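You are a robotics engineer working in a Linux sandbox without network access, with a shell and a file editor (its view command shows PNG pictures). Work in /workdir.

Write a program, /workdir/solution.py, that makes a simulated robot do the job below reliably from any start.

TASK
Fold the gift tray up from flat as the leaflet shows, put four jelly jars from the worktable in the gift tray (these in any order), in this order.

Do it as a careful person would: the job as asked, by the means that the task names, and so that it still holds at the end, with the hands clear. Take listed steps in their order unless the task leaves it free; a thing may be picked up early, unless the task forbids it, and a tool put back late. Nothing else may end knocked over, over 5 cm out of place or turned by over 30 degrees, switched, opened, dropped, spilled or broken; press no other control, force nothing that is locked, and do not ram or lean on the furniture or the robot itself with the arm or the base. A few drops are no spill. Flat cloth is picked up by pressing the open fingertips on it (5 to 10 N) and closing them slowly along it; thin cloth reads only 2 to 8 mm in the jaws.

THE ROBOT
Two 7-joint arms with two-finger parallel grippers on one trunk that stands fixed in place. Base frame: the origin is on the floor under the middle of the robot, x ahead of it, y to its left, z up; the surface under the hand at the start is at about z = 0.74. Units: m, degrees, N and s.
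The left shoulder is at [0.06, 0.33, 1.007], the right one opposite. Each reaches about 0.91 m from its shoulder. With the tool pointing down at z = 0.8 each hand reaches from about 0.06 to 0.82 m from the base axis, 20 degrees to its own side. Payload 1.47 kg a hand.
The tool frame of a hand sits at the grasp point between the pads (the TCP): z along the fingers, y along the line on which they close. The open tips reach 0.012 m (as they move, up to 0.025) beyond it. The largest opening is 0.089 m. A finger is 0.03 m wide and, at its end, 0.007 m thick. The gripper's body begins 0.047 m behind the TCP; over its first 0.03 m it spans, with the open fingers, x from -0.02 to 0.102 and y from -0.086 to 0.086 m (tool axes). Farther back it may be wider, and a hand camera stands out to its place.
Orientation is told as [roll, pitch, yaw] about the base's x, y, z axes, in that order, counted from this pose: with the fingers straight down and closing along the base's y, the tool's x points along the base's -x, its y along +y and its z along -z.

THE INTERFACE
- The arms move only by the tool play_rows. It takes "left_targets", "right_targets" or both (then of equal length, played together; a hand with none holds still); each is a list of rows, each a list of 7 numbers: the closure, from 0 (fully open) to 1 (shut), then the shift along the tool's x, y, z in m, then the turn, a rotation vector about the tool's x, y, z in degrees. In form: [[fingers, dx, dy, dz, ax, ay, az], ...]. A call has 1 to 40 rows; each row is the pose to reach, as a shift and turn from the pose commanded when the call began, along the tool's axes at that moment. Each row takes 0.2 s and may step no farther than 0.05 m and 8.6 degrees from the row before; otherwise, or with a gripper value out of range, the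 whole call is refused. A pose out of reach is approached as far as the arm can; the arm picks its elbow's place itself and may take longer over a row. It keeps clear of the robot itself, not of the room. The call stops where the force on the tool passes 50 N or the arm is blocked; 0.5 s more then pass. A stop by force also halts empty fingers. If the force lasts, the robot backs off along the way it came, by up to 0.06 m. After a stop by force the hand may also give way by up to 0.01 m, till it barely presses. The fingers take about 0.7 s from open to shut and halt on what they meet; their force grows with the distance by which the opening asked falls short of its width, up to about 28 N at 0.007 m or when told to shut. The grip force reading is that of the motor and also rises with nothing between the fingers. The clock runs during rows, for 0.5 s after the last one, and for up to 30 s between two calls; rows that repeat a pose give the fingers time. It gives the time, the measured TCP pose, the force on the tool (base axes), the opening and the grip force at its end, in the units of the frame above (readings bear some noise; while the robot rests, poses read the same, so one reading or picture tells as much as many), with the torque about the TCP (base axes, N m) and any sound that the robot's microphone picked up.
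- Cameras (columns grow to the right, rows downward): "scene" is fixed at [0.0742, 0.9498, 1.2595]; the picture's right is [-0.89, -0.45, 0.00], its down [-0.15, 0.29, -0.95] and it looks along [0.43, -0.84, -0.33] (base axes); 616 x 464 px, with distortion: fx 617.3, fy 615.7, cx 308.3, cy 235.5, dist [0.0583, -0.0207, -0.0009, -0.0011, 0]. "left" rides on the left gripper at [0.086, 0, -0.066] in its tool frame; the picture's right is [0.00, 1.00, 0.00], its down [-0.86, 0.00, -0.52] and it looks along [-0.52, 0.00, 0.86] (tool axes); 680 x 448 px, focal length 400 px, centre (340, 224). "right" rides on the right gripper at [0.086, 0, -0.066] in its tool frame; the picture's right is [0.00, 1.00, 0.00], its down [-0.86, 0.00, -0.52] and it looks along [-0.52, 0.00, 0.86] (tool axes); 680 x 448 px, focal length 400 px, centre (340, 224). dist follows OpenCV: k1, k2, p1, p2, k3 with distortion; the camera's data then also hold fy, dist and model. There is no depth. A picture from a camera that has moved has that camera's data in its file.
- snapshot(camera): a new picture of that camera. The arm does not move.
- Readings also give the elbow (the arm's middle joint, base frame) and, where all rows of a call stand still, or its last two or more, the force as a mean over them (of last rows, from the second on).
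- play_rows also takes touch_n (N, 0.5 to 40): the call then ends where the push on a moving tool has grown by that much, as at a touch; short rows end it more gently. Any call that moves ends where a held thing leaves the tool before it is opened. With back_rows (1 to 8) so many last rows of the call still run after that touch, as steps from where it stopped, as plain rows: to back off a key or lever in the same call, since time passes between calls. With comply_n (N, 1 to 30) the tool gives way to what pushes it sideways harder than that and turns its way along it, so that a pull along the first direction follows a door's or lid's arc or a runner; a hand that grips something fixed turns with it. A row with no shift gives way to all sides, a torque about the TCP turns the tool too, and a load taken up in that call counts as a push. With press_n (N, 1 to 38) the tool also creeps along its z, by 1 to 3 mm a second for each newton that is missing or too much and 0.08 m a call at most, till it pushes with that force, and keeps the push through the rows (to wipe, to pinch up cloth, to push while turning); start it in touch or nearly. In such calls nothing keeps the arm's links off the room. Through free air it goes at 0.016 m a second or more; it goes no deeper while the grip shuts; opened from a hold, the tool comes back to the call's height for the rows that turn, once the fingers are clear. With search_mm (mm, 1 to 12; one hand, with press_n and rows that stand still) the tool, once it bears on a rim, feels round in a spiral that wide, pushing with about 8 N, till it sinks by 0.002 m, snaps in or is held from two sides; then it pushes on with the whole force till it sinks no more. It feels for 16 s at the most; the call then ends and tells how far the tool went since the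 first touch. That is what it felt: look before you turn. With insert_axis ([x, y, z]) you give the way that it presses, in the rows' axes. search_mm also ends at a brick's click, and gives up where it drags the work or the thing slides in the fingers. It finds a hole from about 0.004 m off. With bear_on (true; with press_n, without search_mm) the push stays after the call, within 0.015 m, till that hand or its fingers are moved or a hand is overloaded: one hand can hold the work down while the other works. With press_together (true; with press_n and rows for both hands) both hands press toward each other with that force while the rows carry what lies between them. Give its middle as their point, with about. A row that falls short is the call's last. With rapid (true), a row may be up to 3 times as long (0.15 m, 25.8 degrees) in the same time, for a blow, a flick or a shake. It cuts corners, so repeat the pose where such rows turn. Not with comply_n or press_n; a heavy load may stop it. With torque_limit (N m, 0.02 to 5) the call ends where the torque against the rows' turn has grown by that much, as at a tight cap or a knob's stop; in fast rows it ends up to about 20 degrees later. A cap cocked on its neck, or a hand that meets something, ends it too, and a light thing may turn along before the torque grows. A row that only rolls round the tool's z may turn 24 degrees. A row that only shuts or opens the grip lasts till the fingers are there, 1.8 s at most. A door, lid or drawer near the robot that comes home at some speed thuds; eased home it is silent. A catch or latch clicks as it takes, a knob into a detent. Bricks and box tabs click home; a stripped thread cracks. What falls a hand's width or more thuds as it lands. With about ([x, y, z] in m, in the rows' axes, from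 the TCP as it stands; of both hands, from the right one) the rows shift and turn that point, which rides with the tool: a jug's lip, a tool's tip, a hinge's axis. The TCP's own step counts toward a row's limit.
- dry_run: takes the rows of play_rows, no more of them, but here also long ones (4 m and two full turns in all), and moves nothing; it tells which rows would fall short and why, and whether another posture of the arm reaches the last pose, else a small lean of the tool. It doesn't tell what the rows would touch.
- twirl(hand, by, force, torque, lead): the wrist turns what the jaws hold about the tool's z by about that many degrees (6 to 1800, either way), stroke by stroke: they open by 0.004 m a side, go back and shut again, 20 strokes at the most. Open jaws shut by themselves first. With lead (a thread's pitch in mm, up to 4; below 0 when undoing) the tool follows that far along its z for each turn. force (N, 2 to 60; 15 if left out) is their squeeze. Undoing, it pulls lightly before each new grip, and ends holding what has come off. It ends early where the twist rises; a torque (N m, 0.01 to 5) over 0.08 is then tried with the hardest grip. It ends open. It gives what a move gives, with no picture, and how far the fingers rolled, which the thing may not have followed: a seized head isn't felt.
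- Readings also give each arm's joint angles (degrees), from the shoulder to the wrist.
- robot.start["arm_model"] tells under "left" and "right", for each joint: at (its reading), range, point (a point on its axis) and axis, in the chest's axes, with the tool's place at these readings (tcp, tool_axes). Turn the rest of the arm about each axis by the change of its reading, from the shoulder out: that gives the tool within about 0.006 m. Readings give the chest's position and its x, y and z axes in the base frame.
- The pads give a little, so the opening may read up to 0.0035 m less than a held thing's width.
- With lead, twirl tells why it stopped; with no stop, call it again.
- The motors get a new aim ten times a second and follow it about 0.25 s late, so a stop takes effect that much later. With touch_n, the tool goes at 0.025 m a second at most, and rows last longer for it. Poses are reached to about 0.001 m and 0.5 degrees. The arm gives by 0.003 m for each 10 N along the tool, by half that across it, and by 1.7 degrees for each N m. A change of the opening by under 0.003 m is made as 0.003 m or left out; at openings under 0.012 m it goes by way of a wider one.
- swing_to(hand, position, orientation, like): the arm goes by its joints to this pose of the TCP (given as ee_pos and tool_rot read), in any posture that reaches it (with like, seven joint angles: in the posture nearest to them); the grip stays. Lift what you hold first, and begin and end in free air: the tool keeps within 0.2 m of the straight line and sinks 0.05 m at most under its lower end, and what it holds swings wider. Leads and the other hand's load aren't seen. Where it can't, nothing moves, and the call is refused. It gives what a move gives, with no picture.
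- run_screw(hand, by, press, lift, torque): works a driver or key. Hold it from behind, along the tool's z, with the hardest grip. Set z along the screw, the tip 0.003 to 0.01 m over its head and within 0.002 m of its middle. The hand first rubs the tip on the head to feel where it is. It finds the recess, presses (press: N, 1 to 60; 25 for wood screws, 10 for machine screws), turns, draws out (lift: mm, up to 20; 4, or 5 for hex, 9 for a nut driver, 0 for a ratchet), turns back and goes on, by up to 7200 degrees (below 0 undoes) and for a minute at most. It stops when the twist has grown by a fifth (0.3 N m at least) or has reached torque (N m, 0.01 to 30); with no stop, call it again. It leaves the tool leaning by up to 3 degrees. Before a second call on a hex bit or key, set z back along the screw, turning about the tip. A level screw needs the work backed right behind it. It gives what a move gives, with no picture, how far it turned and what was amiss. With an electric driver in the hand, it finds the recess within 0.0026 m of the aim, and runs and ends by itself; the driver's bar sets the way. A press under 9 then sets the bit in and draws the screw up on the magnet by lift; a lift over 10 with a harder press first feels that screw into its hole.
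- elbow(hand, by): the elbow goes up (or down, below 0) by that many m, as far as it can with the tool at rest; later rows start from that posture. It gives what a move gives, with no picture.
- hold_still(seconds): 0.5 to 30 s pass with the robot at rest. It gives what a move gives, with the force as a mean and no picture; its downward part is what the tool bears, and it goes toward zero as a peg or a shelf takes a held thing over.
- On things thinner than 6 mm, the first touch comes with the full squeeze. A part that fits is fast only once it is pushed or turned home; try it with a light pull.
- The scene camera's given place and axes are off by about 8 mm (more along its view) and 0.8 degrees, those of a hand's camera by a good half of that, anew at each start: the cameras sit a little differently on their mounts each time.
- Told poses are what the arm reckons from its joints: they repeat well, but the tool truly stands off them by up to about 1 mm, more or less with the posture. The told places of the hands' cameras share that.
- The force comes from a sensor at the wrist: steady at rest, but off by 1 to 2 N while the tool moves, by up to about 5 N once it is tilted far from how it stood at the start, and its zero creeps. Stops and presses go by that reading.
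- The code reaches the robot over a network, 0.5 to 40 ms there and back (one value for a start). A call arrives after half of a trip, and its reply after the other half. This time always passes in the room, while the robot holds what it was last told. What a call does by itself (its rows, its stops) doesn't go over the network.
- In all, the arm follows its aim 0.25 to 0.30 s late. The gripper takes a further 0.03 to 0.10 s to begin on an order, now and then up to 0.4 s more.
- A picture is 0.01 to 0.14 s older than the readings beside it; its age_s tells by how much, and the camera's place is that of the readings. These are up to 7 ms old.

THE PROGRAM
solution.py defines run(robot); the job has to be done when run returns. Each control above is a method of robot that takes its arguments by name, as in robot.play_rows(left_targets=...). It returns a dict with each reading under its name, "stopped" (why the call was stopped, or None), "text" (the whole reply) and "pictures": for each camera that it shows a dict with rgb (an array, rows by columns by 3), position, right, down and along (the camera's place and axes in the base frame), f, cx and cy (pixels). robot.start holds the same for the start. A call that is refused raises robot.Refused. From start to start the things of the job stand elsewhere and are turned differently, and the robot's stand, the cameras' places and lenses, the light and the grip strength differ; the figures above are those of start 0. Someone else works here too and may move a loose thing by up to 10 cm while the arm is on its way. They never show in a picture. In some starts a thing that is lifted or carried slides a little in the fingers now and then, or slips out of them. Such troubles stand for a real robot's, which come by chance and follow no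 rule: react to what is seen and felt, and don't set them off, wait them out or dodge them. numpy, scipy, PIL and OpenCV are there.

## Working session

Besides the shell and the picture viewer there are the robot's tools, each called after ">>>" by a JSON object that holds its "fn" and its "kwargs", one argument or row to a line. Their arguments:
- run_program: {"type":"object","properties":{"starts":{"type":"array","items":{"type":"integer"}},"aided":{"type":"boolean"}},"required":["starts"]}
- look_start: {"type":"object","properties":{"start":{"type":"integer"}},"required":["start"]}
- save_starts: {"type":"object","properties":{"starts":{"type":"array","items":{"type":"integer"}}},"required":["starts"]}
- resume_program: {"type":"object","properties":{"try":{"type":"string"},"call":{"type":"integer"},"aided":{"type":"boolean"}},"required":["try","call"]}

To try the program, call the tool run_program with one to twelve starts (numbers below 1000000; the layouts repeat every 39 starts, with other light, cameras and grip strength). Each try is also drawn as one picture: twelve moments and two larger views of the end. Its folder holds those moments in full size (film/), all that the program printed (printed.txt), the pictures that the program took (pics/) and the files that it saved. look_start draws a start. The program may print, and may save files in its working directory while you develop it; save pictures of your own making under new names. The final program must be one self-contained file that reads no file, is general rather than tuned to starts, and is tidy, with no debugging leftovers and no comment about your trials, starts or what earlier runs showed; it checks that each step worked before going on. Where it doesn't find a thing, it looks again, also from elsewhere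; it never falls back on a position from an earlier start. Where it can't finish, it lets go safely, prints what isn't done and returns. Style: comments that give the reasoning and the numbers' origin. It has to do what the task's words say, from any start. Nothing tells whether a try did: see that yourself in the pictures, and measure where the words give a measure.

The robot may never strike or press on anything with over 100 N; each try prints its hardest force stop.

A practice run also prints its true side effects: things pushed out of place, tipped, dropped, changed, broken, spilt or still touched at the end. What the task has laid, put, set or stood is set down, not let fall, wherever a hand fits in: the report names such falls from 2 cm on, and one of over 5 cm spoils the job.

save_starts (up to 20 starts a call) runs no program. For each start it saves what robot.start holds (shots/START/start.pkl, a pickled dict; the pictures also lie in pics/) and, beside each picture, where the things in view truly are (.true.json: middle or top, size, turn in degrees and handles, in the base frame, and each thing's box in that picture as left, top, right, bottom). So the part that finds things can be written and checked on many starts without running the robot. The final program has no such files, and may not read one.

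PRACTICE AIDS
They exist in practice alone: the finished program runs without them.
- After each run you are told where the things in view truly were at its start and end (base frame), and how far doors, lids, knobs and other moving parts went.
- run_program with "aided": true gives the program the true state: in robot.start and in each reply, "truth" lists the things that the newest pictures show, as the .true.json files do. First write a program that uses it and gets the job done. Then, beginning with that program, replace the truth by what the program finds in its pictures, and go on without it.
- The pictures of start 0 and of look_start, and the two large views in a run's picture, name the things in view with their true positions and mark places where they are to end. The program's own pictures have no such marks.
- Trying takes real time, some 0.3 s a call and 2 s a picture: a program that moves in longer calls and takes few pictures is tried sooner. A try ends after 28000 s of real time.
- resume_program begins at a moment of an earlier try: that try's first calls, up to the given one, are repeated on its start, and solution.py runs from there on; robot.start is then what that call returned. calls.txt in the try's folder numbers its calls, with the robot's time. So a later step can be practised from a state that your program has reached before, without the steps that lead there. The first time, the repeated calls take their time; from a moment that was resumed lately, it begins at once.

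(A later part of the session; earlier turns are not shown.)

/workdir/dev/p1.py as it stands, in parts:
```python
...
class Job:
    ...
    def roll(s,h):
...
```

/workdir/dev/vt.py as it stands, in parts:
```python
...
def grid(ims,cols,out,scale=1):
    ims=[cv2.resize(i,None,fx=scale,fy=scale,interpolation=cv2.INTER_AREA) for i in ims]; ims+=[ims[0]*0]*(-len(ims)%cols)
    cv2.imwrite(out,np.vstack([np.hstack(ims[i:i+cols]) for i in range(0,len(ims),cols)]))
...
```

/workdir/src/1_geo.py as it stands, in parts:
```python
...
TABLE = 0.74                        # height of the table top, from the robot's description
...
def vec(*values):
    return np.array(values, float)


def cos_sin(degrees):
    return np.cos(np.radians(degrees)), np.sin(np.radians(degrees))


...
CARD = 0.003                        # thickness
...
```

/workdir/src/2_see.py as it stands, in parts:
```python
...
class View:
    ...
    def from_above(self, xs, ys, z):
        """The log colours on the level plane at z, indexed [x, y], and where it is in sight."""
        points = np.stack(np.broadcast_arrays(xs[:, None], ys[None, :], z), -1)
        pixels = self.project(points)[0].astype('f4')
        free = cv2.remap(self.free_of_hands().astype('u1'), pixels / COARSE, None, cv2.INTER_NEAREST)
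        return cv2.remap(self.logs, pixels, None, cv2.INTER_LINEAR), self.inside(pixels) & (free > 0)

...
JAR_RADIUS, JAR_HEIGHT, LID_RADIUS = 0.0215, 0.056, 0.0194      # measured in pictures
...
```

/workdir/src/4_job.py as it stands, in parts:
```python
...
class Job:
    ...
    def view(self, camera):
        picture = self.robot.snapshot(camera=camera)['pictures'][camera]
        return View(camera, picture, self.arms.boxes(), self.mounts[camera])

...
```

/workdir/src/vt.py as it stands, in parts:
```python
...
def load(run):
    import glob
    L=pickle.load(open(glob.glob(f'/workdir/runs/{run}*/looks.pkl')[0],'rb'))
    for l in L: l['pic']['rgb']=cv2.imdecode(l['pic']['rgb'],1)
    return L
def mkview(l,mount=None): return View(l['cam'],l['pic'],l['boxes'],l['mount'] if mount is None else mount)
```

>>> {"fn": "run_program", "kwargs": {
  "starts": [36,34,21,33,12,4],
  "aided": true
}}

```text
start 36: the program ran to its end; ended at 19 s after 13 calls; force stops 0; side effects: none; picture: runs/034_start36/film.png
truly, at the start (base frame, m): gift tray middle [0.596, 0.195, 0.741], turned -104.0 degrees; jelly jar middle [0.798, -0.01, 0.768], turned -94.0 degrees; gift tray inside top [0.6, 0.194, 0.743], turned -104.0 degrees; jelly jar middle [0.745, 0.154, 0.768], turned -100.0 degrees; jelly jar middle [0.76, 0.056, 0.768], turned -71.0 degrees; jelly jar middle [0.809, 0.177, 0.768], turned -83.0 degrees; gift tray right inner wall middle [0.548, 0.007, 0.741], turned to 0.0 degrees (shut 90.0, open 0.0); gift tray right wall top middle [0.555, 0.036, 0.741], turned to 0.0 degrees (shut 90.0, open 0.0); gift tray right front ear middle [0.474, 0.088, 0.741], turned to 0.0 degrees (shut 90.0, open 0.0); gift tray right outer wall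 middle [0.563, 0.064, 0.741], turned to 0.0 degrees (shut 90.0, open 0.0); gift tray front wall middle [0.505, 0.218, 0.741], turned to 0.0 degrees (shut 90.0, open 0.0); gift tray right back ear middle [0.652, 0.042, 0.741], turned to 0.0 degrees (shut 90.0, open 0.0); gift tray left front ear middle [0.54, 0.348, 0.741], turned to 0.0 degrees (shut 90.0, open 0.0); chew tower leaflet middle [0.681, -0.37, 0.873], turned 90.0 degrees; gift tray left outer wall middle [0.629, 0.326, 0.741], turned to 0.0 degrees (shut 90.0, open 0.0); gift tray left wall top middle [0.636, 0.355, 0.741], turned to 0.0 degrees (shut 90.0, open 0.0)
truly, at the end (base frame, m): gift tray middle [0.596, 0.195, 0.741], turned -104.0 degrees; jelly jar middle [0.798, -0.01, 0.768], turned -94.0 degrees; gift tray inside top [0.6, 0.194, 0.743], turned -104.0 degrees; jelly jar middle [0.745, 0.154, 0.768], turned -100.0 degrees; jelly jar middle [0.76, 0.056, 0.768], turned -71.0 degrees; jelly jar middle [0.809, 0.177, 0.768], turned -83.0 degrees; gift tray back wall middle [0.686, 0.172, 0.741], turned to 0.0 degrees (shut 90.0, open 0.0); gift tray right back ear middle [0.652, 0.042, 0.741], turned to 0.0 degrees (shut 90.0, open 0.0); gift tray left back ear middle [0.718, 0.303, 0.741], turned to 0.0 degrees (shut 90.0, open 0.0); gift tray right outer wall middle [0.563, 0.064, 0.741], turned to 0.0 degrees (shut 90.0, open 0.0); gift tray left outer wall middle [0.629, 0.326, 0.741], turned to 0.0 degrees (shut 90.0, open 0.0); gift tray right wall top middle [0.555, 0.036, 0.741], turned to 0.0 degrees (shut 90.0, open 0.0); gift tray left wall top middle [0.636, 0.355, 0.741], turned to 0.0 degrees (shut 90.0, open 0.0); gift tray leaflet middle [0.953, 0.065, 0.873], turned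 -92.0 degrees; gift tray front wall middle [0.505, 0.218, 0.741], turned to 0.0 degrees (shut 90.0, open 0.0); gift tray right inner wall middle [0.548, 0.007, 0.741], turned to 0.0 degrees (shut 90.0, open 0.0)
truly, parts that move: gift tray right inner wall turns from 90 (shut) to 0 (open) degrees: 0 at the start, 0 to 0 on the way, 0 at the end; gift tray right wall top turns from 90 (shut) to 0 (open) degrees: 0 at the start, 0 to 0 on the way, 0 at the end; gift tray right front ear turns from 90 (shut) to 0 (open) degrees: 0 at the start, 0 to 0 on the way, 0 at the end; gift tray right outer wall turns from 90 (shut) to 0 (open) degrees: 0 at the start, 0 to 0 on the way, 0 at the end; gift tray front wall turns from 90 (shut) to 0 (open) degrees: 0 at the start, 0 to 0 on the way, 0 at the end; gift tray right back ear turns from 90 (shut) to 0 (open) degrees: 0 at the start, 0 to 0 on the way, 0 at the end; gift tray left front ear turns from 90 (shut) to 0 (open) degrees: 0 at the start, 0 to 0 on the way, 0 at the end; gift tray left outer wall turns from 90 (shut) to 0 (open) degrees: 0 at the start, 0 to 0 on the way, 0 at the end
END 13 calls

start 34: the program ran to its end; ended at 19 s after 12 calls; force stops 0; side effects: none; picture: runs/034_start34/film.png
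truly, at the start (base frame, m): gift tray middle [0.524, -0.144, 0.741], turned -114.0 degrees; jelly jar middle [0.727, 0.03, 0.768], turned -76.0 degrees; gift tray inside top [0.528, -0.146, 0.743], turned -114.0 degrees; jelly jar middle [0.735, -0.135, 0.768], turned -99.0 degrees; jelly jar middle [0.731, -0.041, 0.768], turned -121.0 degrees; jelly jar middle [0.7, -0.207, 0.768], turned -126.0 degrees; gift tray left front ear middle [0.495, 0.016, 0.741], turned to 0.0 degrees (shut 90.0, open 0.0); gift tray right front ear middle [0.386, -0.23, 0.741], turned to 0.0 degrees (shut 90.0, open 0.0); gift tray left inner wall middle [0.603, 0.033, 0.741], turned to 0.0 degrees (shut 90.0, open 0.0); gift tray right outer wall middle [0.47, -0.268, 0.741], turned to 0.0 degrees (shut 90.0, open 0.0); gift tray left wall top middle [0.591, 0.007, 0.741], turned to 0.0 degrees (shut 90.0, open 0.0); gift tray right wall top middle [0.458, -0.295, 0.741], turned to 0.0 degrees (shut 90.0, open 0.0); gift tray front wall middle [0.439, -0.106, 0.741], turned to 0.0 degrees (shut 90.0, open 0.0); gift tray right inner wall middle [0.446, -0.322, 0.741], turned to 0.0 degrees (shut 90.0, open 0.0); gift tray left outer wall middle [0.579, -0.021, 0.741], turned to 0.0 degrees (shut 90.0, open 0.0); gift tray right back ear middle [0.554, -0.304, 0.741], turned to 0.0 degrees (shut 90.0, open 0.0)
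truly, at the end (base frame, m): gift tray middle [0.524, -0.144, 0.741], turned -114.0 degrees; jelly jar middle [0.727, 0.03, 0.768], turned -76.0 degrees; gift tray inside top [0.528, -0.146, 0.743], turned -114.0 degrees; jelly jar middle [0.735, -0.135, 0.768], turned -99.0 degrees; jelly jar middle [0.731, -0.041, 0.768], turned -121.0 degrees; jelly jar middle [0.7, -0.207, 0.768], turned -126.0 degrees; gift tray left back ear middle [0.663, -0.058, 0.741], turned to 0.0 degrees (shut 90.0, open 0.0); gift tray left wall top middle [0.591, 0.007, 0.741], turned to 0.0 degrees (shut 90.0, open 0.0); gift tray left inner wall middle [0.603, 0.033, 0.741], turned to 0.0 degrees (shut 90.0, open 0.0); gift tray left outer wall middle [0.579, -0.021, 0.741], turned to 0.0 degrees (shut 90.0, open 0.0); gift tray back wall middle [0.61, -0.182, 0.741], turned to 0.0 degrees (shut 90.0, open 0.0); gift tray left front ear middle [0.495, 0.016, 0.741], turned to 0.0 degrees (shut 90.0, open 0.0); gift tray leaflet middle [0.966, -0.109, 0.873], turned -71.0 degrees; gift tray front wall middle [0.439, -0.106, 0.741], turned to 0.0 degrees (shut 90.0, open 0.0); gift tray right front ear middle [0.386, -0.23, 0.741], turned to 0.0 degrees (shut 90.0, open 0.0); gift tray right inner wall middle [0.446, -0.322, 0.741], turned to 0.0 degrees (shut 90.0, open 0.0)
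truly, parts that move: gift tray left front ear turns from 90 (shut) to 0 (open) degrees: 0 at the start, 0 to 0 on the way, 0 at the end; gift tray right front ear turns from 90 (shut) to 0 (open) degrees: 0 at the start, 0 to 0 on the way, 0 at the end; gift tray left inner wall turns from 90 (shut) to 0 (open) degrees: 0 at the start, 0 to 0 on the way, 0 at the end; gift tray right outer wall turns from 90 (shut) to 0 (open) degrees: 0 at the start, 0 to 0 on the way, 0 at the end; gift tray left wall top turns from 90 (shut) to 0 (open) degrees: 0 at the start, 0 to 0 on the way, 0 at the end; gift tray right wall top turns from 90 (shut) to 0 (open) degrees: 0 at the start, 0 to 0 on the way, 0 at the end; gift tray front wall turns from 90 (shut) to 0 (open) degrees: 0 at the start, 0 to 0 on the way, 0 at the end; gift tray right inner wall turns from 90 (shut) to 0 (open) degrees: 0 at the start, 0 to 0 on the way, 0 at the end
END 12 calls

start 21: the program ran to its end; ended at 20 s after 13 calls; force stops 0; side effects: none; picture: runs/034_start21/film.png
truly, at the start (base frame, m): gift tray middle [0.617, 0.134, 0.741], turned -94.0 degrees; jelly jar middle [0.823, 0.139, 0.768], turned -122.0 degrees; gift tray inside top [0.621, 0.134, 0.743], turned -94.0 degrees; jelly jar middle [0.819, -0.039, 0.768], turned -78.0 degrees; jelly jar middle [0.854, 0.059, 0.768], turned -63.0 degrees; jelly jar middle [0.89, 0.212, 0.768], turned -76.0 degrees; gift tray right front ear middle [0.515, 0.007, 0.741], turned to 0.0 degrees (shut 90.0, open 0.0); gift tray right inner wall middle [0.603, -0.059, 0.741], turned to 0.0 degrees (shut 90.0, open 0.0); gift tray right wall top middle [0.605, -0.03, 0.741], turned to 0.0 degrees (shut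 90.0, open 0.0); gift tray right outer wall middle [0.607, 0.0, 0.741], turned to 0.0 degrees (shut 90.0, open 0.0); gift tray left front ear middle [0.535, 0.275, 0.741], turned to 0.0 degrees (shut 90.0, open 0.0); gift tray front wall middle [0.524, 0.141, 0.741], turned to 0.0 degrees (shut 90.0, open 0.0); gift tray right back ear middle [0.698, -0.007, 0.741], turned to 0.0 degrees (shut 90.0, open 0.0); gift tray left outer wall middle [0.626, 0.269, 0.741], turned to 0.0 degrees (shut 90.0, open 0.0); gift tray left wall top middle [0.629, 0.299, 0.741], turned to 0.0 degrees (shut 90.0, open 0.0); gift tray left inner wall middle [0.631, 0.328, 0.741], turned to 0.0 degrees (shut 90.0, open 0.0)
truly, at the end (base frame, m): gift tray middle [0.617, 0.134, 0.741], turned -94.0 degrees; jelly jar middle [0.823, 0.139, 0.768], turned -122.0 degrees; gift tray inside top [0.621, 0.134, 0.743], turned -94.0 degrees; jelly jar middle [0.819, -0.039, 0.768], turned -78.0 degrees; jelly jar middle [0.854, 0.059, 0.768], turned -63.0 degrees; jelly jar middle [0.89, 0.212, 0.768], turned -76.0 degrees; gift tray back wall middle [0.71, 0.128, 0.741], turned to 0.0 degrees (shut 90.0, open 0.0); gift tray left back ear middle [0.718, 0.262, 0.741], turned to 0.0 degrees (shut 90.0, open 0.0); gift tray right back ear middle [0.698, -0.007, 0.741], turned to 0.0 degrees (shut 90.0, open 0.0); gift tray left outer wall middle [0.626, 0.269, 0.741], turned to 0.0 degrees (shut 90.0, open 0.0); gift tray leaflet middle [1.049, 0.085, 0.873], turned -92.0 degrees; gift tray left wall top middle [0.629, 0.299, 0.741], turned to 0.0 degrees (shut 90.0, open 0.0); gift tray right outer wall middle [0.607, 0.0, 0.741], turned to 0.0 degrees (shut 90.0, open 0.0); gift tray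 left inner wall middle [0.631, 0.328, 0.741], turned to 0.0 degrees (shut 90.0, open 0.0); gift tray right wall top middle [0.605, -0.03, 0.741], turned to 0.0 degrees (shut 90.0, open 0.0); gift tray front wall middle [0.524, 0.141, 0.741], turned to 0.0 degrees (shut 90.0, open 0.0)
truly, parts that move: gift tray right front ear turns from 90 (shut) to 0 (open) degrees: 0 at the start, 0 to 0 on the way, 0 at the end; gift tray right inner wall turns from 90 (shut) to 0 (open) degrees: 0 at the start, 0 to 0 on the way, 0 at the end; gift tray right wall top turns from 90 (shut) to 0 (open) degrees: 0 at the start, 0 to 0 on the way, 0 at the end; gift tray right outer wall turns from 90 (shut) to 0 (open) degrees: 0 at the start, 0 to 0 on the way, 0 at the end; gift tray left front ear turns from 90 (shut) to 0 (open) degrees: 0 at the start, 0 to 0 on the way, 0 at the end; gift tray front wall turns from 90 (shut) to 0 (open) degrees: 0 at the start, 0 to 0 on the way, 0 at the end; gift tray right back ear turns from 90 (shut) to 0 (open) degrees: 0 at the start, 0 to 0 on the way, 0 at the end; gift tray left outer wall turns from 90 (shut) to 0 (open) degrees: 0 at the start, 0 to 0 on the way, 0 at the end
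END 13 calls

start 33: the program ran to its end; ended at 21 s after 13 calls; force stops 0; side effects: none; picture: runs/034_start33/film.png
truly, at the start (base frame, m): gift tray middle [0.639, 0.189, 0.741], turned -105.0 degrees; jelly jar middle [0.832, -0.042, 0.768], turned -123.0 degrees; gift tray inside top [0.643, 0.188, 0.743], turned -105.0 degrees; jelly jar middle [0.867, 0.164, 0.768], turned -115.0 degrees; jelly jar middle [0.869, 0.238, 0.768], turned -96.0 degrees; jelly jar middle [0.881, 0.073, 0.768], turned -92.0 degrees; gift tray front wall middle [0.549, 0.213, 0.741], turned to 0.0 degrees (shut 90.0, open 0.0); gift tray right inner wall middle [0.587, 0.001, 0.741], turned to 0.0 degrees (shut 90.0, open 0.0); gift tray right wall top middle [0.595, 0.03, 0.741], turned to 0.0 degrees (shut 90.0, open 0.0); gift tray right front ear middle [0.515, 0.083, 0.741], turned to 0.0 degrees (shut 90.0, open 0.0); gift tray left front ear middle [0.586, 0.343, 0.741], turned to 0.0 degrees (shut 90.0, open 0.0); gift tray right outer wall middle [0.603, 0.058, 0.741], turned to 0.0 degrees (shut 90.0, open 0.0); gift tray right back ear middle [0.692, 0.035, 0.741], turned to 0.0 degrees (shut 90.0, open 0.0); gift tray left outer wall middle [0.675, 0.319, 0.741], turned to 0.0 degrees (shut 90.0, open 0.0); gift tray left wall top middle [0.683, 0.348, 0.741], turned to 0.0 degrees (shut 90.0, open 0.0)
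truly, at the end (base frame, m): gift tray middle [0.639, 0.189, 0.741], turned -105.0 degrees; jelly jar middle [0.832, -0.042, 0.768], turned -123.0 degrees; gift tray inside top [0.643, 0.188, 0.743], turned -105.0 degrees; jelly jar middle [0.867, 0.164, 0.768], turned -115.0 degrees; jelly jar middle [0.869, 0.238, 0.768], turned -96.0 degrees; jelly jar middle [0.881, 0.073, 0.768], turned -92.0 degrees; gift tray back wall middle [0.729, 0.164, 0.741], turned to 0.0 degrees (shut 90.0, open 0.0); gift tray left back ear middle [0.763, 0.294, 0.741], turned to 0.0 degrees (shut 90.0, open 0.0); gift tray right back ear middle [0.692, 0.035, 0.741], turned to 0.0 degrees (shut 90.0, open 0.0); gift tray leaflet middle [1.064, 0.069, 0.873], turned -78.0 degrees; gift tray left outer wall middle [0.675, 0.319, 0.741], turned to 0.0 degrees (shut 90.0, open 0.0); gift tray left wall top middle [0.683, 0.348, 0.741], turned to 0.0 degrees (shut 90.0, open 0.0); gift tray left inner wall middle [0.691, 0.376, 0.741], turned to 0.0 degrees (shut 90.0, open 0.0); gift tray right outer wall middle [0.603, 0.058, 0.741], turned to 0.0 degrees (shut 90.0, open 0.0); gift tray right wall top middle [0.595, 0.03, 0.741], turned to 0.0 degrees (shut 90.0, open 0.0); gift tray front wall middle [0.549, 0.213, 0.741], turned to 0.0 degrees (shut 90.0, open 0.0)
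truly, parts that move: gift tray front wall turns from 90 (shut) to 0 (open) degrees: 0 at the start, 0 to 0 on the way, 0 at the end; gift tray right inner wall turns from 90 (shut) to 0 (open) degrees: 0 at the start, 0 to 0 on the way, 0 at the end; gift tray right wall top turns from 90 (shut) to 0 (open) degrees: 0 at the start, 0 to 0 on the way, 0 at the end; gift tray right front ear turns from 90 (shut) to 0 (open) degrees: 0 at the start, 0 to 0 on the way, 0 at the end; gift tray left front ear turns from 90 (shut) to 0 (open) degrees: 0 at the start, 0 to 0 on the way, 0 at the end; gift tray right outer wall turns from 90 (shut) to 0 (open) degrees: 0 at the start, 0 to 0 on the way, 0 at the end; gift tray right back ear turns from 90 (shut) to 0 (open) degrees: 0 at the start, 0 to 0 on the way, 0 at the end; gift tray left outer wall turns from 90 (shut) to 0 (open) degrees: 0 at the start, 0 to 0 on the way, 0 at the end
END 13 calls

start 12: the program ran to its end; ended at 19 s after 12 calls; force stops 0; side effects: none; picture: runs/034_start12/film.png
truly, at the start (base frame, m): gift tray middle [0.576, -0.061, 0.741], turned -56.0 degrees; jelly jar middle [0.781, -0.068, 0.768], turned -99.0 degrees; gift tray inside top [0.579, -0.059, 0.743], turned -56.0 degrees; jelly jar middle [0.772, -0.214, 0.768], turned -96.0 degrees; jelly jar middle [0.772, 0.085, 0.768], turned -82.0 degrees; jelly jar middle [0.787, 0.016, 0.768], turned -111.0 degrees; gift tray right front ear middle [0.575, -0.224, 0.741], turned to 0.0 degrees (shut 90.0, open 0.0); gift tray right wall top middle [0.668, -0.198, 0.741], turned to 0.0 degrees (shut 90.0, open 0.0); gift tray right inner wall middle [0.685, -0.222, 0.741], turned to 0.0 degrees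 (shut 90.0, open 0.0); gift tray right outer wall middle [0.652, -0.173, 0.741], turned to 0.0 degrees (shut 90.0, open 0.0); gift tray front wall middle [0.499, -0.113, 0.741], turned to 0.0 degrees (shut 90.0, open 0.0); gift tray left inner wall middle [0.467, 0.1, 0.741], turned to 0.0 degrees (shut 90.0, open 0.0); gift tray left wall top middle [0.484, 0.075, 0.741], turned to 0.0 degrees (shut 90.0, open 0.0); gift tray left outer wall middle [0.5, 0.051, 0.741], turned to 0.0 degrees (shut 90.0, open 0.0); gift tray left back ear middle [0.577, 0.102, 0.741], turned to 0.0 degrees (shut 90.0, open 0.0); chew tower leaflet middle [0.731, -0.52, 0.873], turned 90.0 degrees
truly, at the end (base frame, m): gift tray middle [0.576, -0.061, 0.741], turned -56.0 degrees; jelly jar middle [0.781, -0.068, 0.768], turned -99.0 degrees; gift tray inside top [0.579, -0.059, 0.743], turned -56.0 degrees; jelly jar middle [0.772, -0.214, 0.768], turned -96.0 degrees; jelly jar middle [0.772, 0.085, 0.768], turned -82.0 degrees; jelly jar middle [0.787, 0.016, 0.768], turned -111.0 degrees; gift tray back wall middle [0.653, -0.009, 0.741], turned to 0.0 degrees (shut 90.0, open 0.0); gift tray right back ear middle [0.727, -0.121, 0.741], turned to 0.0 degrees (shut 90.0, open 0.0); gift tray leaflet middle [0.971, -0.068, 0.873], turned -103.0 degrees; gift tray left back ear middle [0.577, 0.102, 0.741], turned to 0.0 degrees (shut 90.0, open 0.0); gift tray right outer wall middle [0.652, -0.173, 0.741], turned to 0.0 degrees (shut 90.0, open 0.0); gift tray right wall top middle [0.668, -0.198, 0.741], turned to 0.0 degrees (shut 90.0, open 0.0); gift tray right inner wall middle [0.685, -0.222, 0.741], turned to 0.0 degrees (shut 90.0, open 0.0); gift tray left outer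 wall middle [0.5, 0.051, 0.741], turned to 0.0 degrees (shut 90.0, open 0.0); gift tray left wall top middle [0.484, 0.075, 0.741], turned to 0.0 degrees (shut 90.0, open 0.0); gift tray front wall middle [0.499, -0.113, 0.741], turned to 0.0 degrees (shut 90.0, open 0.0)
truly, parts that move: gift tray right front ear turns from 90 (shut) to 0 (open) degrees: 0 at the start, 0 to 0 on the way, 0 at the end; gift tray right wall top turns from 90 (shut) to 0 (open) degrees: 0 at the start, 0 to 0 on the way, 0 at the end; gift tray right inner wall turns from 90 (shut) to 0 (open) degrees: 0 at the start, 0 to 0 on the way, 0 at the end; gift tray right outer wall turns from 90 (shut) to 0 (open) degrees: 0 at the start, 0 to 0 on the way, 0 at the end; gift tray front wall turns from 90 (shut) to 0 (open) degrees: 0 at the start, 0 to 0 on the way, 0 at the end; gift tray left inner wall turns from 90 (shut) to 0 (open) degrees: 0 at the start, 0 to 0 on the way, 0 at the end; gift tray left wall top turns from 90 (shut) to 0 (open) degrees: 0 at the start, 0 to 0 on the way, 0 at the end; gift tray left outer wall turns from 90 (shut) to 0 (open) degrees: 0 at the start, 0 to 0 on the way, 0 at the end
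END 12 calls

start 4: the program ran to its end; ended at 20 s after 12 calls; force stops 0; side effects: none; picture: runs/034_start4/film.png
truly, at the start (base frame, m): gift tray middle [0.566, -0.028, 0.741], turned 63.0 degrees; jelly jar middle [0.741, 0.193, 0.768], turned -63.0 degrees; gift tray inside top [0.563, -0.026, 0.743], turned 63.0 degrees; jelly jar middle [0.806, 0.017, 0.768], turned -86.0 degrees; jelly jar middle [0.743, -0.112, 0.768], turned -71.0 degrees; jelly jar middle [0.785, 0.087, 0.768], turned -118.0 degrees; gift tray left back ear middle [0.423, -0.105, 0.741], turned to 0.0 degrees (shut 90.0, open 0.0); gift tray left wall top middle [0.491, -0.175, 0.741], turned to 0.0 degrees (shut 90.0, open 0.0); gift tray right back ear middle [0.546, 0.134, 0.741], turned to 0.0 degrees (shut 90.0, open 0.0); gift tray left outer wall middle [0.504, -0.148, 0.741], turned to 0.0 degrees (shut 90.0, open 0.0); gift tray left inner wall middle [0.477, -0.201, 0.741], turned to 0.0 degrees (shut 90.0, open 0.0); gift tray back wall middle [0.483, 0.015, 0.741], turned to 0.0 degrees (shut 90.0, open 0.0); gift tray left front ear middle [0.586, -0.19, 0.741], turned to 0.0 degrees (shut 90.0, open 0.0); gift tray right outer wall middle [0.628, 0.092, 0.741], turned to 0.0 degrees (shut 90.0, open 0.0); gift tray right wall top middle [0.642, 0.119, 0.741], turned to 0.0 degrees (shut 90.0, open 0.0); gift tray right inner wall middle [0.655, 0.145, 0.741], turned to 0.0 degrees (shut 90.0, open 0.0)
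truly, at the end (base frame, m): gift tray middle [0.566, -0.028, 0.741], turned 63.0 degrees; jelly jar middle [0.741, 0.193, 0.768], turned -63.0 degrees; gift tray inside top [0.563, -0.026, 0.743], turned 63.0 degrees; jelly jar middle [0.806, 0.017, 0.768], turned -86.0 degrees; jelly jar middle [0.743, -0.112, 0.768], turned -71.0 degrees; jelly jar middle [0.785, 0.087, 0.768], turned -118.0 degrees; gift tray right front ear middle [0.709, 0.05, 0.741], turned to 0.0 degrees (shut 90.0, open 0.0); gift tray right inner wall middle [0.655, 0.145, 0.741], turned to 0.0 degrees (shut 90.0, open 0.0); gift tray right wall top middle [0.642, 0.119, 0.741], turned to 0.0 degrees (shut 90.0, open 0.0); gift tray right outer wall middle [0.628, 0.092, 0.741], turned to 0.0 degrees (shut 90.0, open 0.0); gift tray leaflet middle [0.974, 0.064, 0.873], turned -97.0 degrees; gift tray front wall middle [0.649, -0.071, 0.741], turned to 0.0 degrees (shut 90.0, open 0.0); gift tray right back ear middle [0.546, 0.134, 0.741], turned to 0.0 degrees (shut 90.0, open 0.0); gift tray back wall middle [0.483, 0.015, 0.741], turned to 0.0 degrees (shut 90.0, open 0.0); gift tray left inner wall middle [0.477, -0.201, 0.741], turned to 0.0 degrees (shut 90.0, open 0.0); gift tray left wall top middle [0.491, -0.175, 0.741], turned to 0.0 degrees (shut 90.0, open 0.0)
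truly, parts that move: gift tray left back ear turns from 90 (shut) to 0 (open) degrees: 0 at the start, 0 to 0 on the way, 0 at the end; gift tray left wall top turns from 90 (shut) to 0 (open) degrees: 0 at the start, 0 to 0 on the way, 0 at the end; gift tray right back ear turns from 90 (shut) to 0 (open) degrees: 0 at the start, 0 to 0 on the way, 0 at the end; gift tray left outer wall turns from 90 (shut) to 0 (open) degrees: 0 at the start, 0 to 0 on the way, 0 at the end; gift tray left inner wall turns from 90 (shut) to 0 (open) degrees: 0 at the start, 0 to 0 on the way, 0 at the end; gift tray back wall turns from 90 (shut) to 0 (open) degrees: 0 at the start, 0 to 0 on the way, 0 at the end; gift tray left front ear turns from 90 (shut) to 0 (open) degrees: 0 at the start, 0 to 0 on the way, 0 at the end; gift tray right outer wall turns from 90 (shut) to 0 (open) degrees: 0 at the start, 0 to 0 on the way, 0 at the end
END 12 calls
```

```bash
cd /workdir; for r in runs/03[4-9]*; do echo $r $(stat -c %y $r/solution.py | cut -c12-19) $(stat -c %y $r/printed.txt | cut -c12-19) $(tail -1 $r/calls.txt); done
```

```text
runs/034_start12 03:46:45 03:47:36 12 19.1 s snapshot
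runs/034_start21 03:46:44 03:47:40 13 20.4 s snapshot
runs/034_start33 03:46:06 03:47:00 13 21.1 s snapshot
runs/034_start34 03:46:07 03:46:53 12 18.7 s snapshot
runs/034_start36 03:46:07 03:46:58 13 19.2 s snapshot
runs/034_start4 03:46:07 03:47:00 12 19.9 s snapshot
```

```bash
cd /workdir
cat > dev/l1.py <<'E'
exec(open('/workdir/src/vt.py').read())
import glob
def lid_views():
    for r in sorted(glob.glob('/workdir/runs/034*'))+glob.glob('/workdir/runs/033*'):
        n=r.split('/')[-1]
        L=load(n)
        for l in L:
            if l['tag'] in ('pick','survey','look_into_tray'):
                J=np.array([t['centre'] for t in l['things'] if t['name']=='jelly jar']).reshape(-1,3)
                yield n,l,mkview(l),J
E
cat > dev/v1.py <<'E'
exec(open('/workdir/dev/l1.py').read())
crops=[];rows=[]
for n,l,v,J in lid_views():
    for j in J:
        xs=j[0]+np.arange(-.04,.0401,.001); ys=j[1]+np.arange(-.04,.0401,.001)
        g,seen=v.from_above(xs,ys,j[2]+.028)
        if seen[20:60,20:60].all():
            crops.append(np.clip(np.exp(g)-6,0,255).astype('u1')[::-1,::-1,::-1])
print(len(crops))
crops=crops[:144]; crops+=[crops[0]*0]*(-len(crops)%18)
cv2.imwrite('dev/a.png',np.vstack([np.hstack(crops[i:i+18]) for i in range(0,len(crops),18)]))
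E
python3 dev/v1.py
```

```text
143
```

View /workdir/dev/a.png

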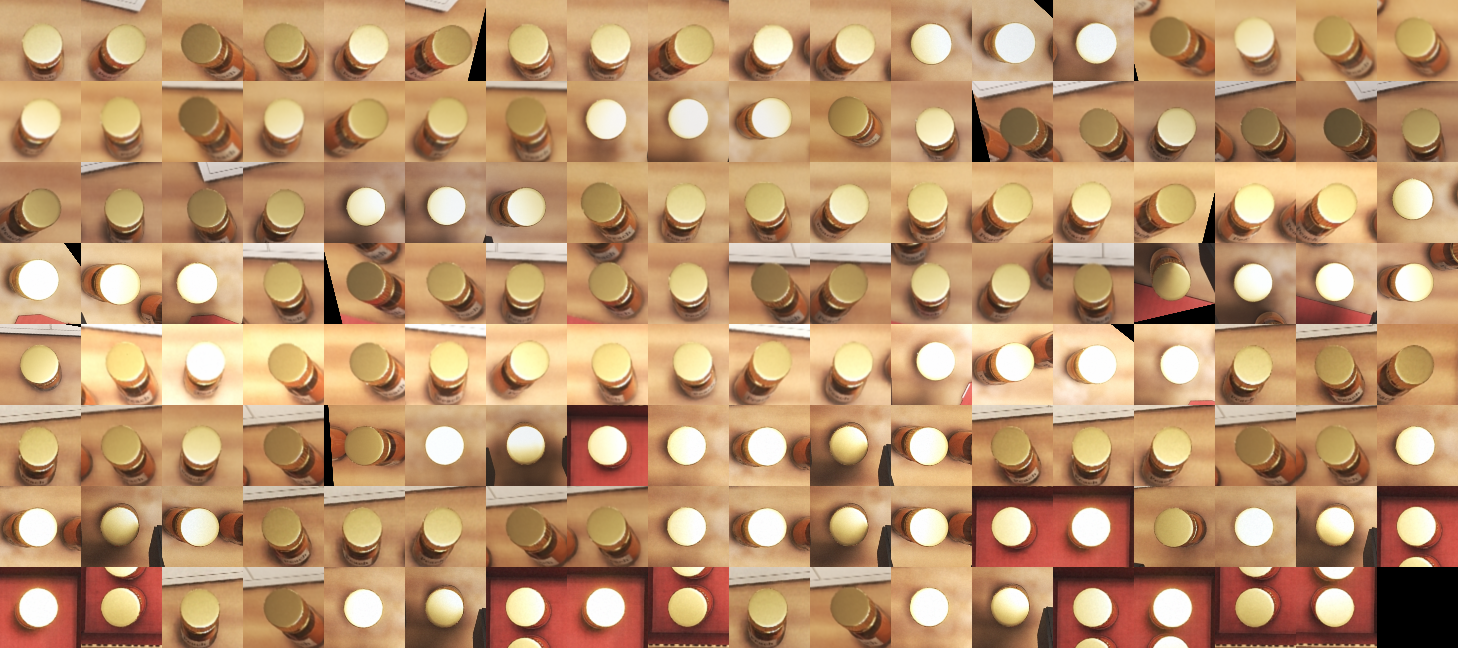

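```bash
cd /workdir && cat > dev/l2.py <<'E'
exec(open('/workdir/dev/l1.py').read())
cell=.001
xs, ys = np.arange(0.25, 1.05, cell), np.arange(-0.45, 0.5, cell)
def maps(view,height):
    logs, seen = view.from_above(xs, ys, height)
    light, hue = logs[..., 1], logs[..., 1] - logs[..., 0]
    def ring(radius, angle):
        dx, dy = np.round(vec(*cos_sin(angle)) * radius / cell).astype(int)
        return [np.roll(layer, (-dx, -dy), (0, 1)) for layer in (light, hue, seen)]
    rim=np.zeros(light.shape,'f4'); rimh=rim.copy(); n=rim.copy()
    for angle in range(0,360,15):
        li,hi,si=ring(LID_RADIUS-.003,angle); lo,ho,so=ring(LID_RADIUS+.002,angle)
        rim+=np.clip((hi-ho)/.12+np.abs(li-lo)/.6,0,1)*(si&so); rimh+=np.clip((hi-ho)/.1,-1,1)*(si&so); n+=si&so
    n=np.maximum(n,18)
    disc=cv2.getStructuringElement(cv2.MORPH_ELLIPSE,(29,29)).astype('f4'); k=disc/disc.sum()
    mh=cv2.filter2D(hue,-1,k); sh=np.sqrt(np.maximum(cv2.filter2D(hue**2,-1,k)-mh**2,0))
    rough=cv2.filter2D(np.abs(light-cv2.GaussianBlur(light,(0,0),2)),-1,k)
    wood=np.median(hue[seen])
    return cv2.blur(rim/n,(3,3)),cv2.blur(rimh/n,(3,3)),mh,sh,rough,wood,seen
T=[];F=[]
for n,l,v,J in lid_views():
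    h=TABLE+JAR_HEIGHT+(CARD if l['tag']=='look_into_tray' else 0)
    rim,rimh,mh,sh,rough,wood,seen=maps(v,h)
    s=rimh.copy(); got=set()
    for _ in range(10):
        i,j=np.unravel_index(s.argmax(),s.shape); p=vec(xs[i],ys[j])
        d=np.linalg.norm(J[:,:2]-p,axis=1) if len(J) else np.ones(1)
        obl=np.degrees(np.arctan2(np.linalg.norm(p-v.place[:2]),v.place[2]-h))
        row=(n[4:],l['call'],l['tag'][:4],rim[i,j],rimh[i,j],mh[i,j],sh[i,j],rough[i,j],wood,obl,d.min()*1000,p)
        (T if d.min()<.014 else F).append(row); got.add(d.argmin() if d.min()<.014 else -1)
        s[np.hypot(xs[:,None]-p[0],ys[None,:]-p[1])<.03]=-1
    for k,j in enumerate(J):
        if k not in got and seen[int((j[0]-.25)*1000)-22:int((j[0]-.25)*1000)+22,int((j[1]+.45)*1000)-22:int((j[1]+.45)*1000)+22].all(): print('MISS',n,l['call'],j)
pickle.dump((T,F),open('dev/lid.pkl','wb'))
fmt='%s %d %s rim%.2f rimh%.2f hue%.2f sd%.3f rough%.3f wood%.2f obl%.0f d%.0f %s'
A=np.array([t[3:11] for t in T]); print(len(T)); print(np.percentile(A,[0,2,10,50,90,100],axis=0))
for t in sorted(T,key=lambda t:t[4])[:10]: print('T',fmt%t)
for t in sorted(F,key=lambda t:-t[4])[:14]: print('F',fmt%t)
E
python3 dev/l2.py
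```

```text
MISS 034_start4 4 [0.785 0.087 0.768]
163
[[ 0.3904  0.3885 -0.2564  0.0009  0.0013 -0.3     0.6385  0.    ]
 [ 0.4671  0.4475 -0.2508  0.0013  0.0015 -0.2962  1.6139  0.    ]
 [ 0.709   0.6701 -0.1928  0.0025  0.0021 -0.2804  5.7755  1.    ]
 [ 0.9867  0.9689 -0.0823  0.011   0.004  -0.244  28.2313  3.    ]
 [ 1.      1.     -0.0001  0.0245  0.0112 -0.183  40.2051  5.9662]
 [ 1.      1.      0.0135  0.1086  0.3384 -0.1459 47.0711  9.2195]]
T start12 10 pick rim0.39 rimh0.39 hue-0.01 sd0.022 rough0.293 wood-0.22 obl39 d4 [ 0.777 -0.07 ]
T start33 11 pick rim0.40 rimh0.40 hue-0.02 sd0.037 rough0.285 wood-0.25 obl42 d6 [0.876 0.076]
T start18 361 pick rim0.41 rimh0.41 hue-0.04 sd0.085 rough0.259 wood-0.25 obl42 d2 [0.779 0.018]
T start34 8 surv rim0.45 rimh0.44 hue-0.06 sd0.069 rough0.321 wood-0.15 obl47 d4 [ 0.731 -0.135]
T start21 5 surv rim0.68 rimh0.48 hue-0.23 sd0.004 rough0.005 wood-0.21 obl41 d4 [0.826 0.142]
T start4 6 surv rim0.66 rimh0.51 hue-0.18 sd0.010 rough0.006 wood-0.20 obl34 d6 [0.742 0.187]
T start36 11 pick rim0.53 rimh0.52 hue-0.08 sd0.014 rough0.018 wood-0.30 obl37 d6 [0.763 0.061]
T start12 6 surv rim0.62 rimh0.52 hue-0.17 sd0.016 rough0.008 wood-0.21 obl42 d7 [ 0.766 -0.218]
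T start21 11 pick rim0.55 rimh0.55 hue-0.04 sd0.049 rough0.338 wood-0.24 obl40 d2 [0.856 0.058]
T start4 6 surv rim0.62 rimh0.58 hue-0.08 sd0.022 rough0.003 wood-0.20 obl30 d4 [0.786 0.083]
F start4 4 surv rim0.74 rimh0.73 hue-0.09 sd0.051 rough0.006 wood-0.15 obl31 d75 [0.713 0.067]
F start36 5 surv rim0.73 rimh0.70 hue0.34 sd0.024 rough0.050 wood-0.23 obl53 d366 [ 0.927 -0.353]
F start4 6 surv rim0.68 rimh0.66 hue-0.13 sd0.039 rough0.006 wood-0.20 obl20 d73 [0.712 0.085]
F start33 7 surv rim0.65 rimh0.62 hue-0.03 sd0.003 rough0.016 wood-0.27 obl51 d131 [0.997 0.266]
F start18 451 surv rim0.75 rimh0.62 hue-0.07 sd0.037 rough0.036 wood-0.23 obl49 d274 [ 0.82  -0.178]
F start33 5 surv rim0.63 rimh0.62 hue0.32 sd0.115 rough0.181 wood-0.23 obl53 d364 [ 1.018 -0.355]
F start12 4 surv rim0.64 rimh0.61 hue-0.03 sd0.006 rough0.019 wood-0.24 obl44 d165 [ 0.942 -0.102]
F start4 12 pick rim0.70 rimh0.60 hue-0.32 sd0.017 rough0.043 wood-0.20 obl29 d49 [0.726 0.146]
F start18 457 pick rim0.62 rimh0.60 hue-0.05 sd0.006 rough0.013 wood-0.27 obl36 d142 [0.837 0.226]
F start18 355 surv rim0.61 rimh0.60 hue-0.04 sd0.006 rough0.024 wood-0.25 obl47 d145 [0.923 0.028]
F start21 11 pick rim0.62 rimh0.59 hue-0.04 sd0.013 rough0.260 wood-0.24 obl44 d170 [1.036 0.299]
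F start18 433 surv rim0.61 rimh0.59 hue-0.05 sd0.006 rough0.023 wood-0.24 obl47 d154 [0.923 0.028]
F start18 383 surv rim0.60 rimh0.59 hue-0.04 sd0.006 rough0.023 wood-0.24 obl47 d146 [0.924 0.029]
F start36 11 pick rim0.61 rimh0.59 hue-0.05 sd0.006 rough0.011 wood-0.30 obl25 d94 [0.873 0.246]
```

```bash
cd /workdir && cat > dev/l3.py <<'E'
exec(open('/workdir/dev/l1.py').read())
cell=.001
xs, ys = np.arange(0.25, 1.05, cell), np.arange(-0.45, 0.5, cell)
FN={'h10':lambda dh,dl:np.clip(dh/.1,-1,1),'h05':lambda dh,dl:np.clip(dh/.05,-1,1),'h05o':lambda dh,dl:np.clip(dh/.05-.2,-1,1),
    'h06l':lambda dh,dl:np.clip(dh/.06+np.abs(dl)/.5-.3,-1,1),'h04l':lambda dh,dl:np.clip(dh/.04+np.abs(dl)/.3-.6,-1,1)}
def maps(view,height):
    logs, seen = view.from_above(xs, ys, height)
    light, hue = logs[..., 1], logs[..., 1] - logs[..., 0]
    def ring(radius, angle):
        dx, dy = np.round(vec(*cos_sin(angle)) * radius / cell).astype(int)
        return [np.roll(layer, (-dx, -dy), (0, 1)) for layer in (light, hue, seen)]
    R={k:0 for k in FN}; n=0
    for angle in range(0,360,15):
        li,hi,si=ring(LID_RADIUS-.003,angle); lo,ho,so=ring(LID_RADIUS+.002,angle); m=(si&so).astype('f4')
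        for k,f in FN.items(): R[k]=R[k]+f(hi-ho,li-lo)*m
        n=n+m
    disc=cv2.getStructuringElement(cv2.MORPH_ELLIPSE,(27,27)).astype('f4'); k=disc/disc.sum()
    rough=cv2.filter2D(np.abs(light-cv2.GaussianBlur(light,(0,0),2)),-1,k); mh=cv2.filter2D(hue,-1,k)
    ok=(rough<.03)&(np.abs(mh+.12)<.2)
    return {k:r*ok for k,r in R.items()},n
def peaks(s,J,seen,tag,T,F):
    s=cv2.blur(s,(3,3))
    for j in J:
        near=np.hypot(xs[:,None]-j[0],ys[None,:]-j[1])
        if seen[near<.008].all(): T.append((s[near<.012].max(),tag))
        s[near<.02]=-1
    i,j=np.unravel_index(s.argmax(),s.shape); F.append((s.max(),tag,round(xs[i],3),round(ys[j],3)))
T={k:[] for k in FN};F={k:[] for k in FN};TM={k:[] for k in FN};FM={k:[] for k in FN}; acc={}
for n,l,v,J in lid_views():
    h=TABLE+JAR_HEIGHT+(CARD if l['tag']=='look_into_tray' else 0)
    R,c=maps(v,h)
    for k in FN: peaks(R[k]/np.maximum(c,20),J,c==24,(n[4:],l['call'],l['tag'][:4]),T[k],F[k])
    if l['tag']=='survey' and n.startswith('034'):
        acc.setdefault(n,[]).append((R,c))
        if len(acc[n])==3:
            c=sum(a[1] for a in acc[n])
            for k in FN: peaks(sum(a[0][k] for a in acc[n])/np.maximum(c,40),J,c>0,n[4:],TM[k],FM[k])
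            acc[n]=None
for k in FN:
    t=sorted(T[k]); f=sorted(F[k])[::-1]
    print(k,'T',np.round([x[0] for x in t[:12]],2),'F',np.round([x[0] for x in f[:8]],2),'| multi T',np.round(sorted(x[0] for x in TM[k])[:5],2),'F',np.round(sorted(x[0] for x in FM[k])[::-1][:4],2))
    print('    ',[x[1] for x in t[:4]],[x[1:] for x in f[:3]])
E
python3 dev/l3.py | sed 's/np.float64//g'
```

```text
h10 T [0.08 0.48 0.51 0.58 0.6  0.61 0.63 0.63 0.67 0.69 0.69 0.7 ] F [0.73 0.66 0.6  0.59 0.59 0.58 0.58 0.58] | multi T [0.43 0.56 0.56 0.59 0.67] F [0.48 0.48 0.41 0.4 ]
     [('start4', 4, 'surv'), ('start21', 5, 'surv'), ('start4', 6, 'surv'), ('start4', 6, 'surv')] [(('start4', 4, 'surv'), (0.713), (0.067)), (('start4', 6, 'surv'), (0.712), (0.085)), (('start18', 457, 'pick'), (0.837), (0.226))]
h05 T [0.18 0.53 0.57 0.66 0.66 0.7  0.74 0.75 0.76 0.77 0.82 0.84] F [0.84 0.8  0.8  0.79 0.79 0.79 0.78 0.77] | multi T [0.47 0.62 0.65 0.7  0.74] F [0.67 0.66 0.63 0.61]
     [('start4', 4, 'surv'), ('start21', 5, 'surv'), ('start4', 6, 'surv'), ('start4', 6, 'surv')] [(('start4', 4, 'surv'), (0.718), (0.067)), (('start18', 469, 'look'), (0.573), (0.134)), (('start18', 371, 'look'), (0.572), (0.132))]
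h05o T [0.02 0.43 0.48 0.57 0.63 0.65 0.67 0.67 0.69 0.72 0.76 0.77] F [0.77 0.72 0.69 0.69 0.69 0.68 0.67 0.66] | multi T [0.42 0.57 0.6  0.61 0.72] F [0.56 0.5  0.49 0.47]
     [('start4', 4, 'surv'), ('start21', 5, 'surv'), ('start4', 6, 'surv'), ('start4', 6, 'surv')] [(('start4', 4, 'surv'), (0.714), (0.067)), (('start4', 6, 'surv'), (0.712), (0.085)), (('start18', 371, 'look'), (0.572), (0.132))]
h06l T [0.   0.55 0.59 0.62 0.68 0.69 0.71 0.71 0.73 0.75 0.75 0.76] F [0.73 0.68 0.63 0.63 0.63 0.63 0.62 0.61] | multi T [0.43 0.62 0.67 0.67 0.7 ] F [0.48 0.43 0.43 0.42]
     [('start4', 4, 'surv'), ('start4', 6, 'surv'), ('start4', 6, 'surv'), ('start21', 5, 'surv')] [(('start4', 4, 'surv'), (0.713), (0.067)), (('start4', 6, 'surv'), (0.712), (0.085)), (('start18', 371, 'look'), (0.572), (0.132))]
h04l T [0.   0.5  0.59 0.63 0.68 0.7  0.7  0.71 0.74 0.77 0.79 0.8 ] F [0.71 0.67 0.67 0.67 0.67 0.66 0.66 0.65] | multi T [0.4  0.62 0.66 0.7  0.72] F [0.43 0.43 0.42 0.39]
     [('start4', 4, 'surv'), ('start4', 6, 'surv'), ('start4', 6, 'surv'), ('start21', 5, 'surv')] [(('start4', 4, 'surv'), (0.714), (0.067)), (('start18', 392, 'surv'), (0.81), (0.275)), (('start18', 469, 'look'), (0.573), (0.134))]
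```

```bash
cd /workdir && cat > dev/v1.py <<'E'
exec(open('/workdir/src/vt.py').read())
L=load('034_start4')
ims=[l['pic']['rgb'][...,::-1] for l in L]
print([l['call'] for l in L])
grid([ims[0],ims[1],ims[3]],3,'dev/a.png',.75)
E
python3 dev/v1.py
```

```text
[4, 6, 8, 10, 12]
```

View /workdir/dev/a.png

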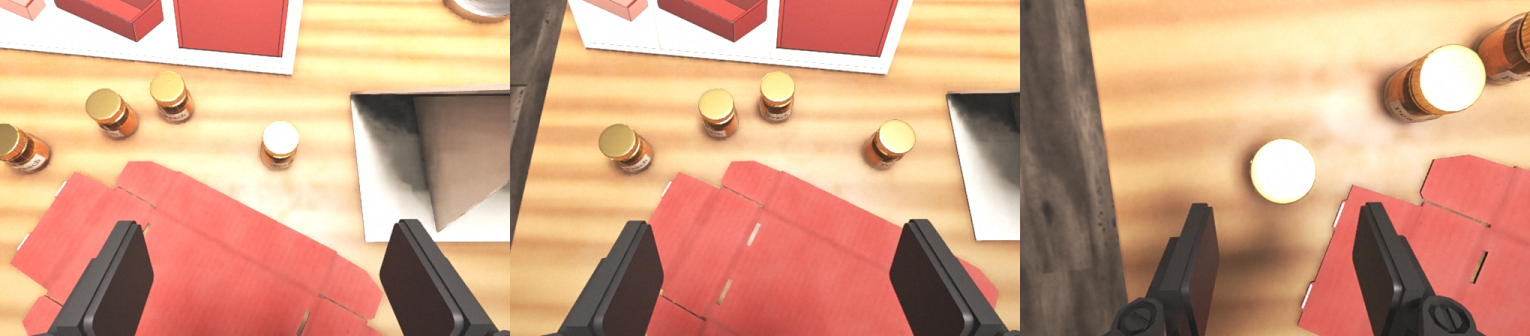

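```bash
cd /workdir && python3 - <<'E'
s=open('dev/l3.py').read()
a=s.index("FN={"); b=s.index("def peaks")
s=s[:a]+'''FN={'u':0,'ub':0,'ub2':0,'sb':0,'m':0}
def maps(view,height):
    logs, seen = view.from_above(xs, ys, height)
    light, hue = logs[..., 1], logs[..., 1] - logs[..., 0]
    def ring(radius, angle):
        dx, dy = np.round(vec(*cos_sin(angle)) * radius / cell).astype(int)
        return [np.roll(layer, (-dx, -dy), (0, 1)) for layer in (light, hue, seen)]
    u=0;n=0;body=0;sg=0;u2=0
    for angle in range(0,360,15):
        li,hi,si=ring(LID_RADIUS-.003,angle); lo,ho,so=ring(LID_RADIUS+.002,angle); m=(si&so).astype('f4')
        u=u+np.clip(np.abs(hi-ho)/.08+np.abs(li-lo)/.4-.25,0,1)*m; n=n+m
        u2=u2+np.clip(np.abs(hi-ho)/.06+np.abs(li-lo)/.25-.4,0,1)*m
        sg=sg+np.clip((hi-ho)/.1+np.abs(li-lo)/.4-.2,0,1)*m
        body=body+np.clip((hi-ho)/.1-2,0,1)*m
    disc=cv2.getStructuringElement(cv2.MORPH_ELLIPSE,(27,27)).astype('f4'); k=disc/disc.sum()
    rough=cv2.filter2D(np.abs(light-cv2.GaussianBlur(light,(0,0),2)),-1,k); mh=cv2.filter2D(hue,-1,k)
    sh=np.sqrt(np.maximum(cv2.filter2D(hue**2,-1,k)-mh**2,0))
    ok=(rough<.02)&(np.abs(mh+.12)<.18); b=np.minimum(body/4,1)
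    return {'u':u*ok,'ub':u*ok*(.6+.4*b),'ub2':u2*ok*(.6+.4*b),'sb':sg*ok*(.6+.4*b),'m':u2*ok*(.6+.4*b)*np.clip(1.5-sh/.05,.3,1)},n
'''+s[b:]
open('dev/l4.py','w').write(s)
E
python3 dev/l4.py | sed 's/np.float64//g'
```

```text
u T [0.7  0.71 0.72 0.75 0.75 0.79 0.81 0.81 0.82 0.82 0.85 0.85] F [0.78 0.76 0.74 0.74 0.74 0.71 0.71 0.71] | multi T [0.68 0.71 0.75 0.77 0.79] F [0.6  0.6  0.57 0.56]
     [('start21', 9, 'surv'), ('start4', 6, 'surv'), ('start21', 5, 'surv'), ('start12', 4, 'surv')] [(('start12', 4, 'surv'), (0.935), (0.165)), (('start4', 4, 'surv'), (0.653), (0.146)), (('start18', 400, 'pick'), (0.792), (0.158))]
ub T [0.66 0.66 0.69 0.74 0.75 0.78 0.8  0.81 0.82 0.82 0.83 0.84] F [0.74 0.69 0.65 0.64 0.64 0.64 0.63 0.62] | multi T [0.66 0.68 0.74 0.77 0.79] F [0.46 0.45 0.43 0.41]
     [('start4', 6, 'surv'), ('start21', 9, 'surv'), ('start21', 5, 'surv'), ('start12', 4, 'surv')] [(('start4', 4, 'surv'), (0.712), (0.067)), (('start4', 6, 'surv'), (0.712), (0.085)), (('start18', 448, 'look'), (0.529), (0.135))]
ub2 T [0.7  0.71 0.76 0.78 0.82 0.85 0.86 0.87 0.88 0.89 0.89 0.89] F [0.76 0.73 0.71 0.7  0.7  0.7  0.7  0.69] | multi T [0.7  0.72 0.78 0.8  0.83] F [0.49 0.47 0.45 0.44]
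     [('start4', 6, 'surv'), ('start21', 9, 'surv'), ('start21', 5, 'surv'), ('start12', 4, 'surv')] [(('start4', 4, 'surv'), (0.713), (0.067)), (('start4', 6, 'surv'), (0.712), (0.085)), (('start18', 448, 'look'), (0.529), (0.135))]
sb T [0.4  0.6  0.64 0.64 0.66 0.67 0.69 0.71 0.75 0.76 0.77 0.77] F [0.72 0.65 0.6  0.6  0.6  0.59 0.59 0.59] | multi T [0.62 0.63 0.65 0.67 0.75] F [0.45 0.39 0.39 0.39]
     [('start4', 4, 'surv'), ('start4', 6, 'surv'), ('start21', 5, 'surv'), ('start21', 9, 'surv')] [(('start4', 4, 'surv'), (0.712), (0.068)), (('start4', 6, 'surv'), (0.712), (0.085)), (('start18', 457, 'pick'), (0.837), (0.226))]
m T [0.46 0.62 0.7  0.71 0.72 0.76 0.78 0.82 0.85 0.86 0.87 0.88] F [0.69 0.69 0.68 0.68 0.68 0.67 0.66 0.63] | multi T [0.7  0.72 0.78 0.8  0.83] F [0.47 0.44 0.41 0.41]
     [('start18', 376, 'pick'), ('start18', 388, 'pick'), ('start4', 6, 'surv'), ('start21', 9, 'surv')] [(('start18', 448, 'look'), (0.574), (0.135)), (('start18', 424, 'look'), (0.573), (0.134)), (('start18', 371, 'look'), (0.572), (0.133))]
```

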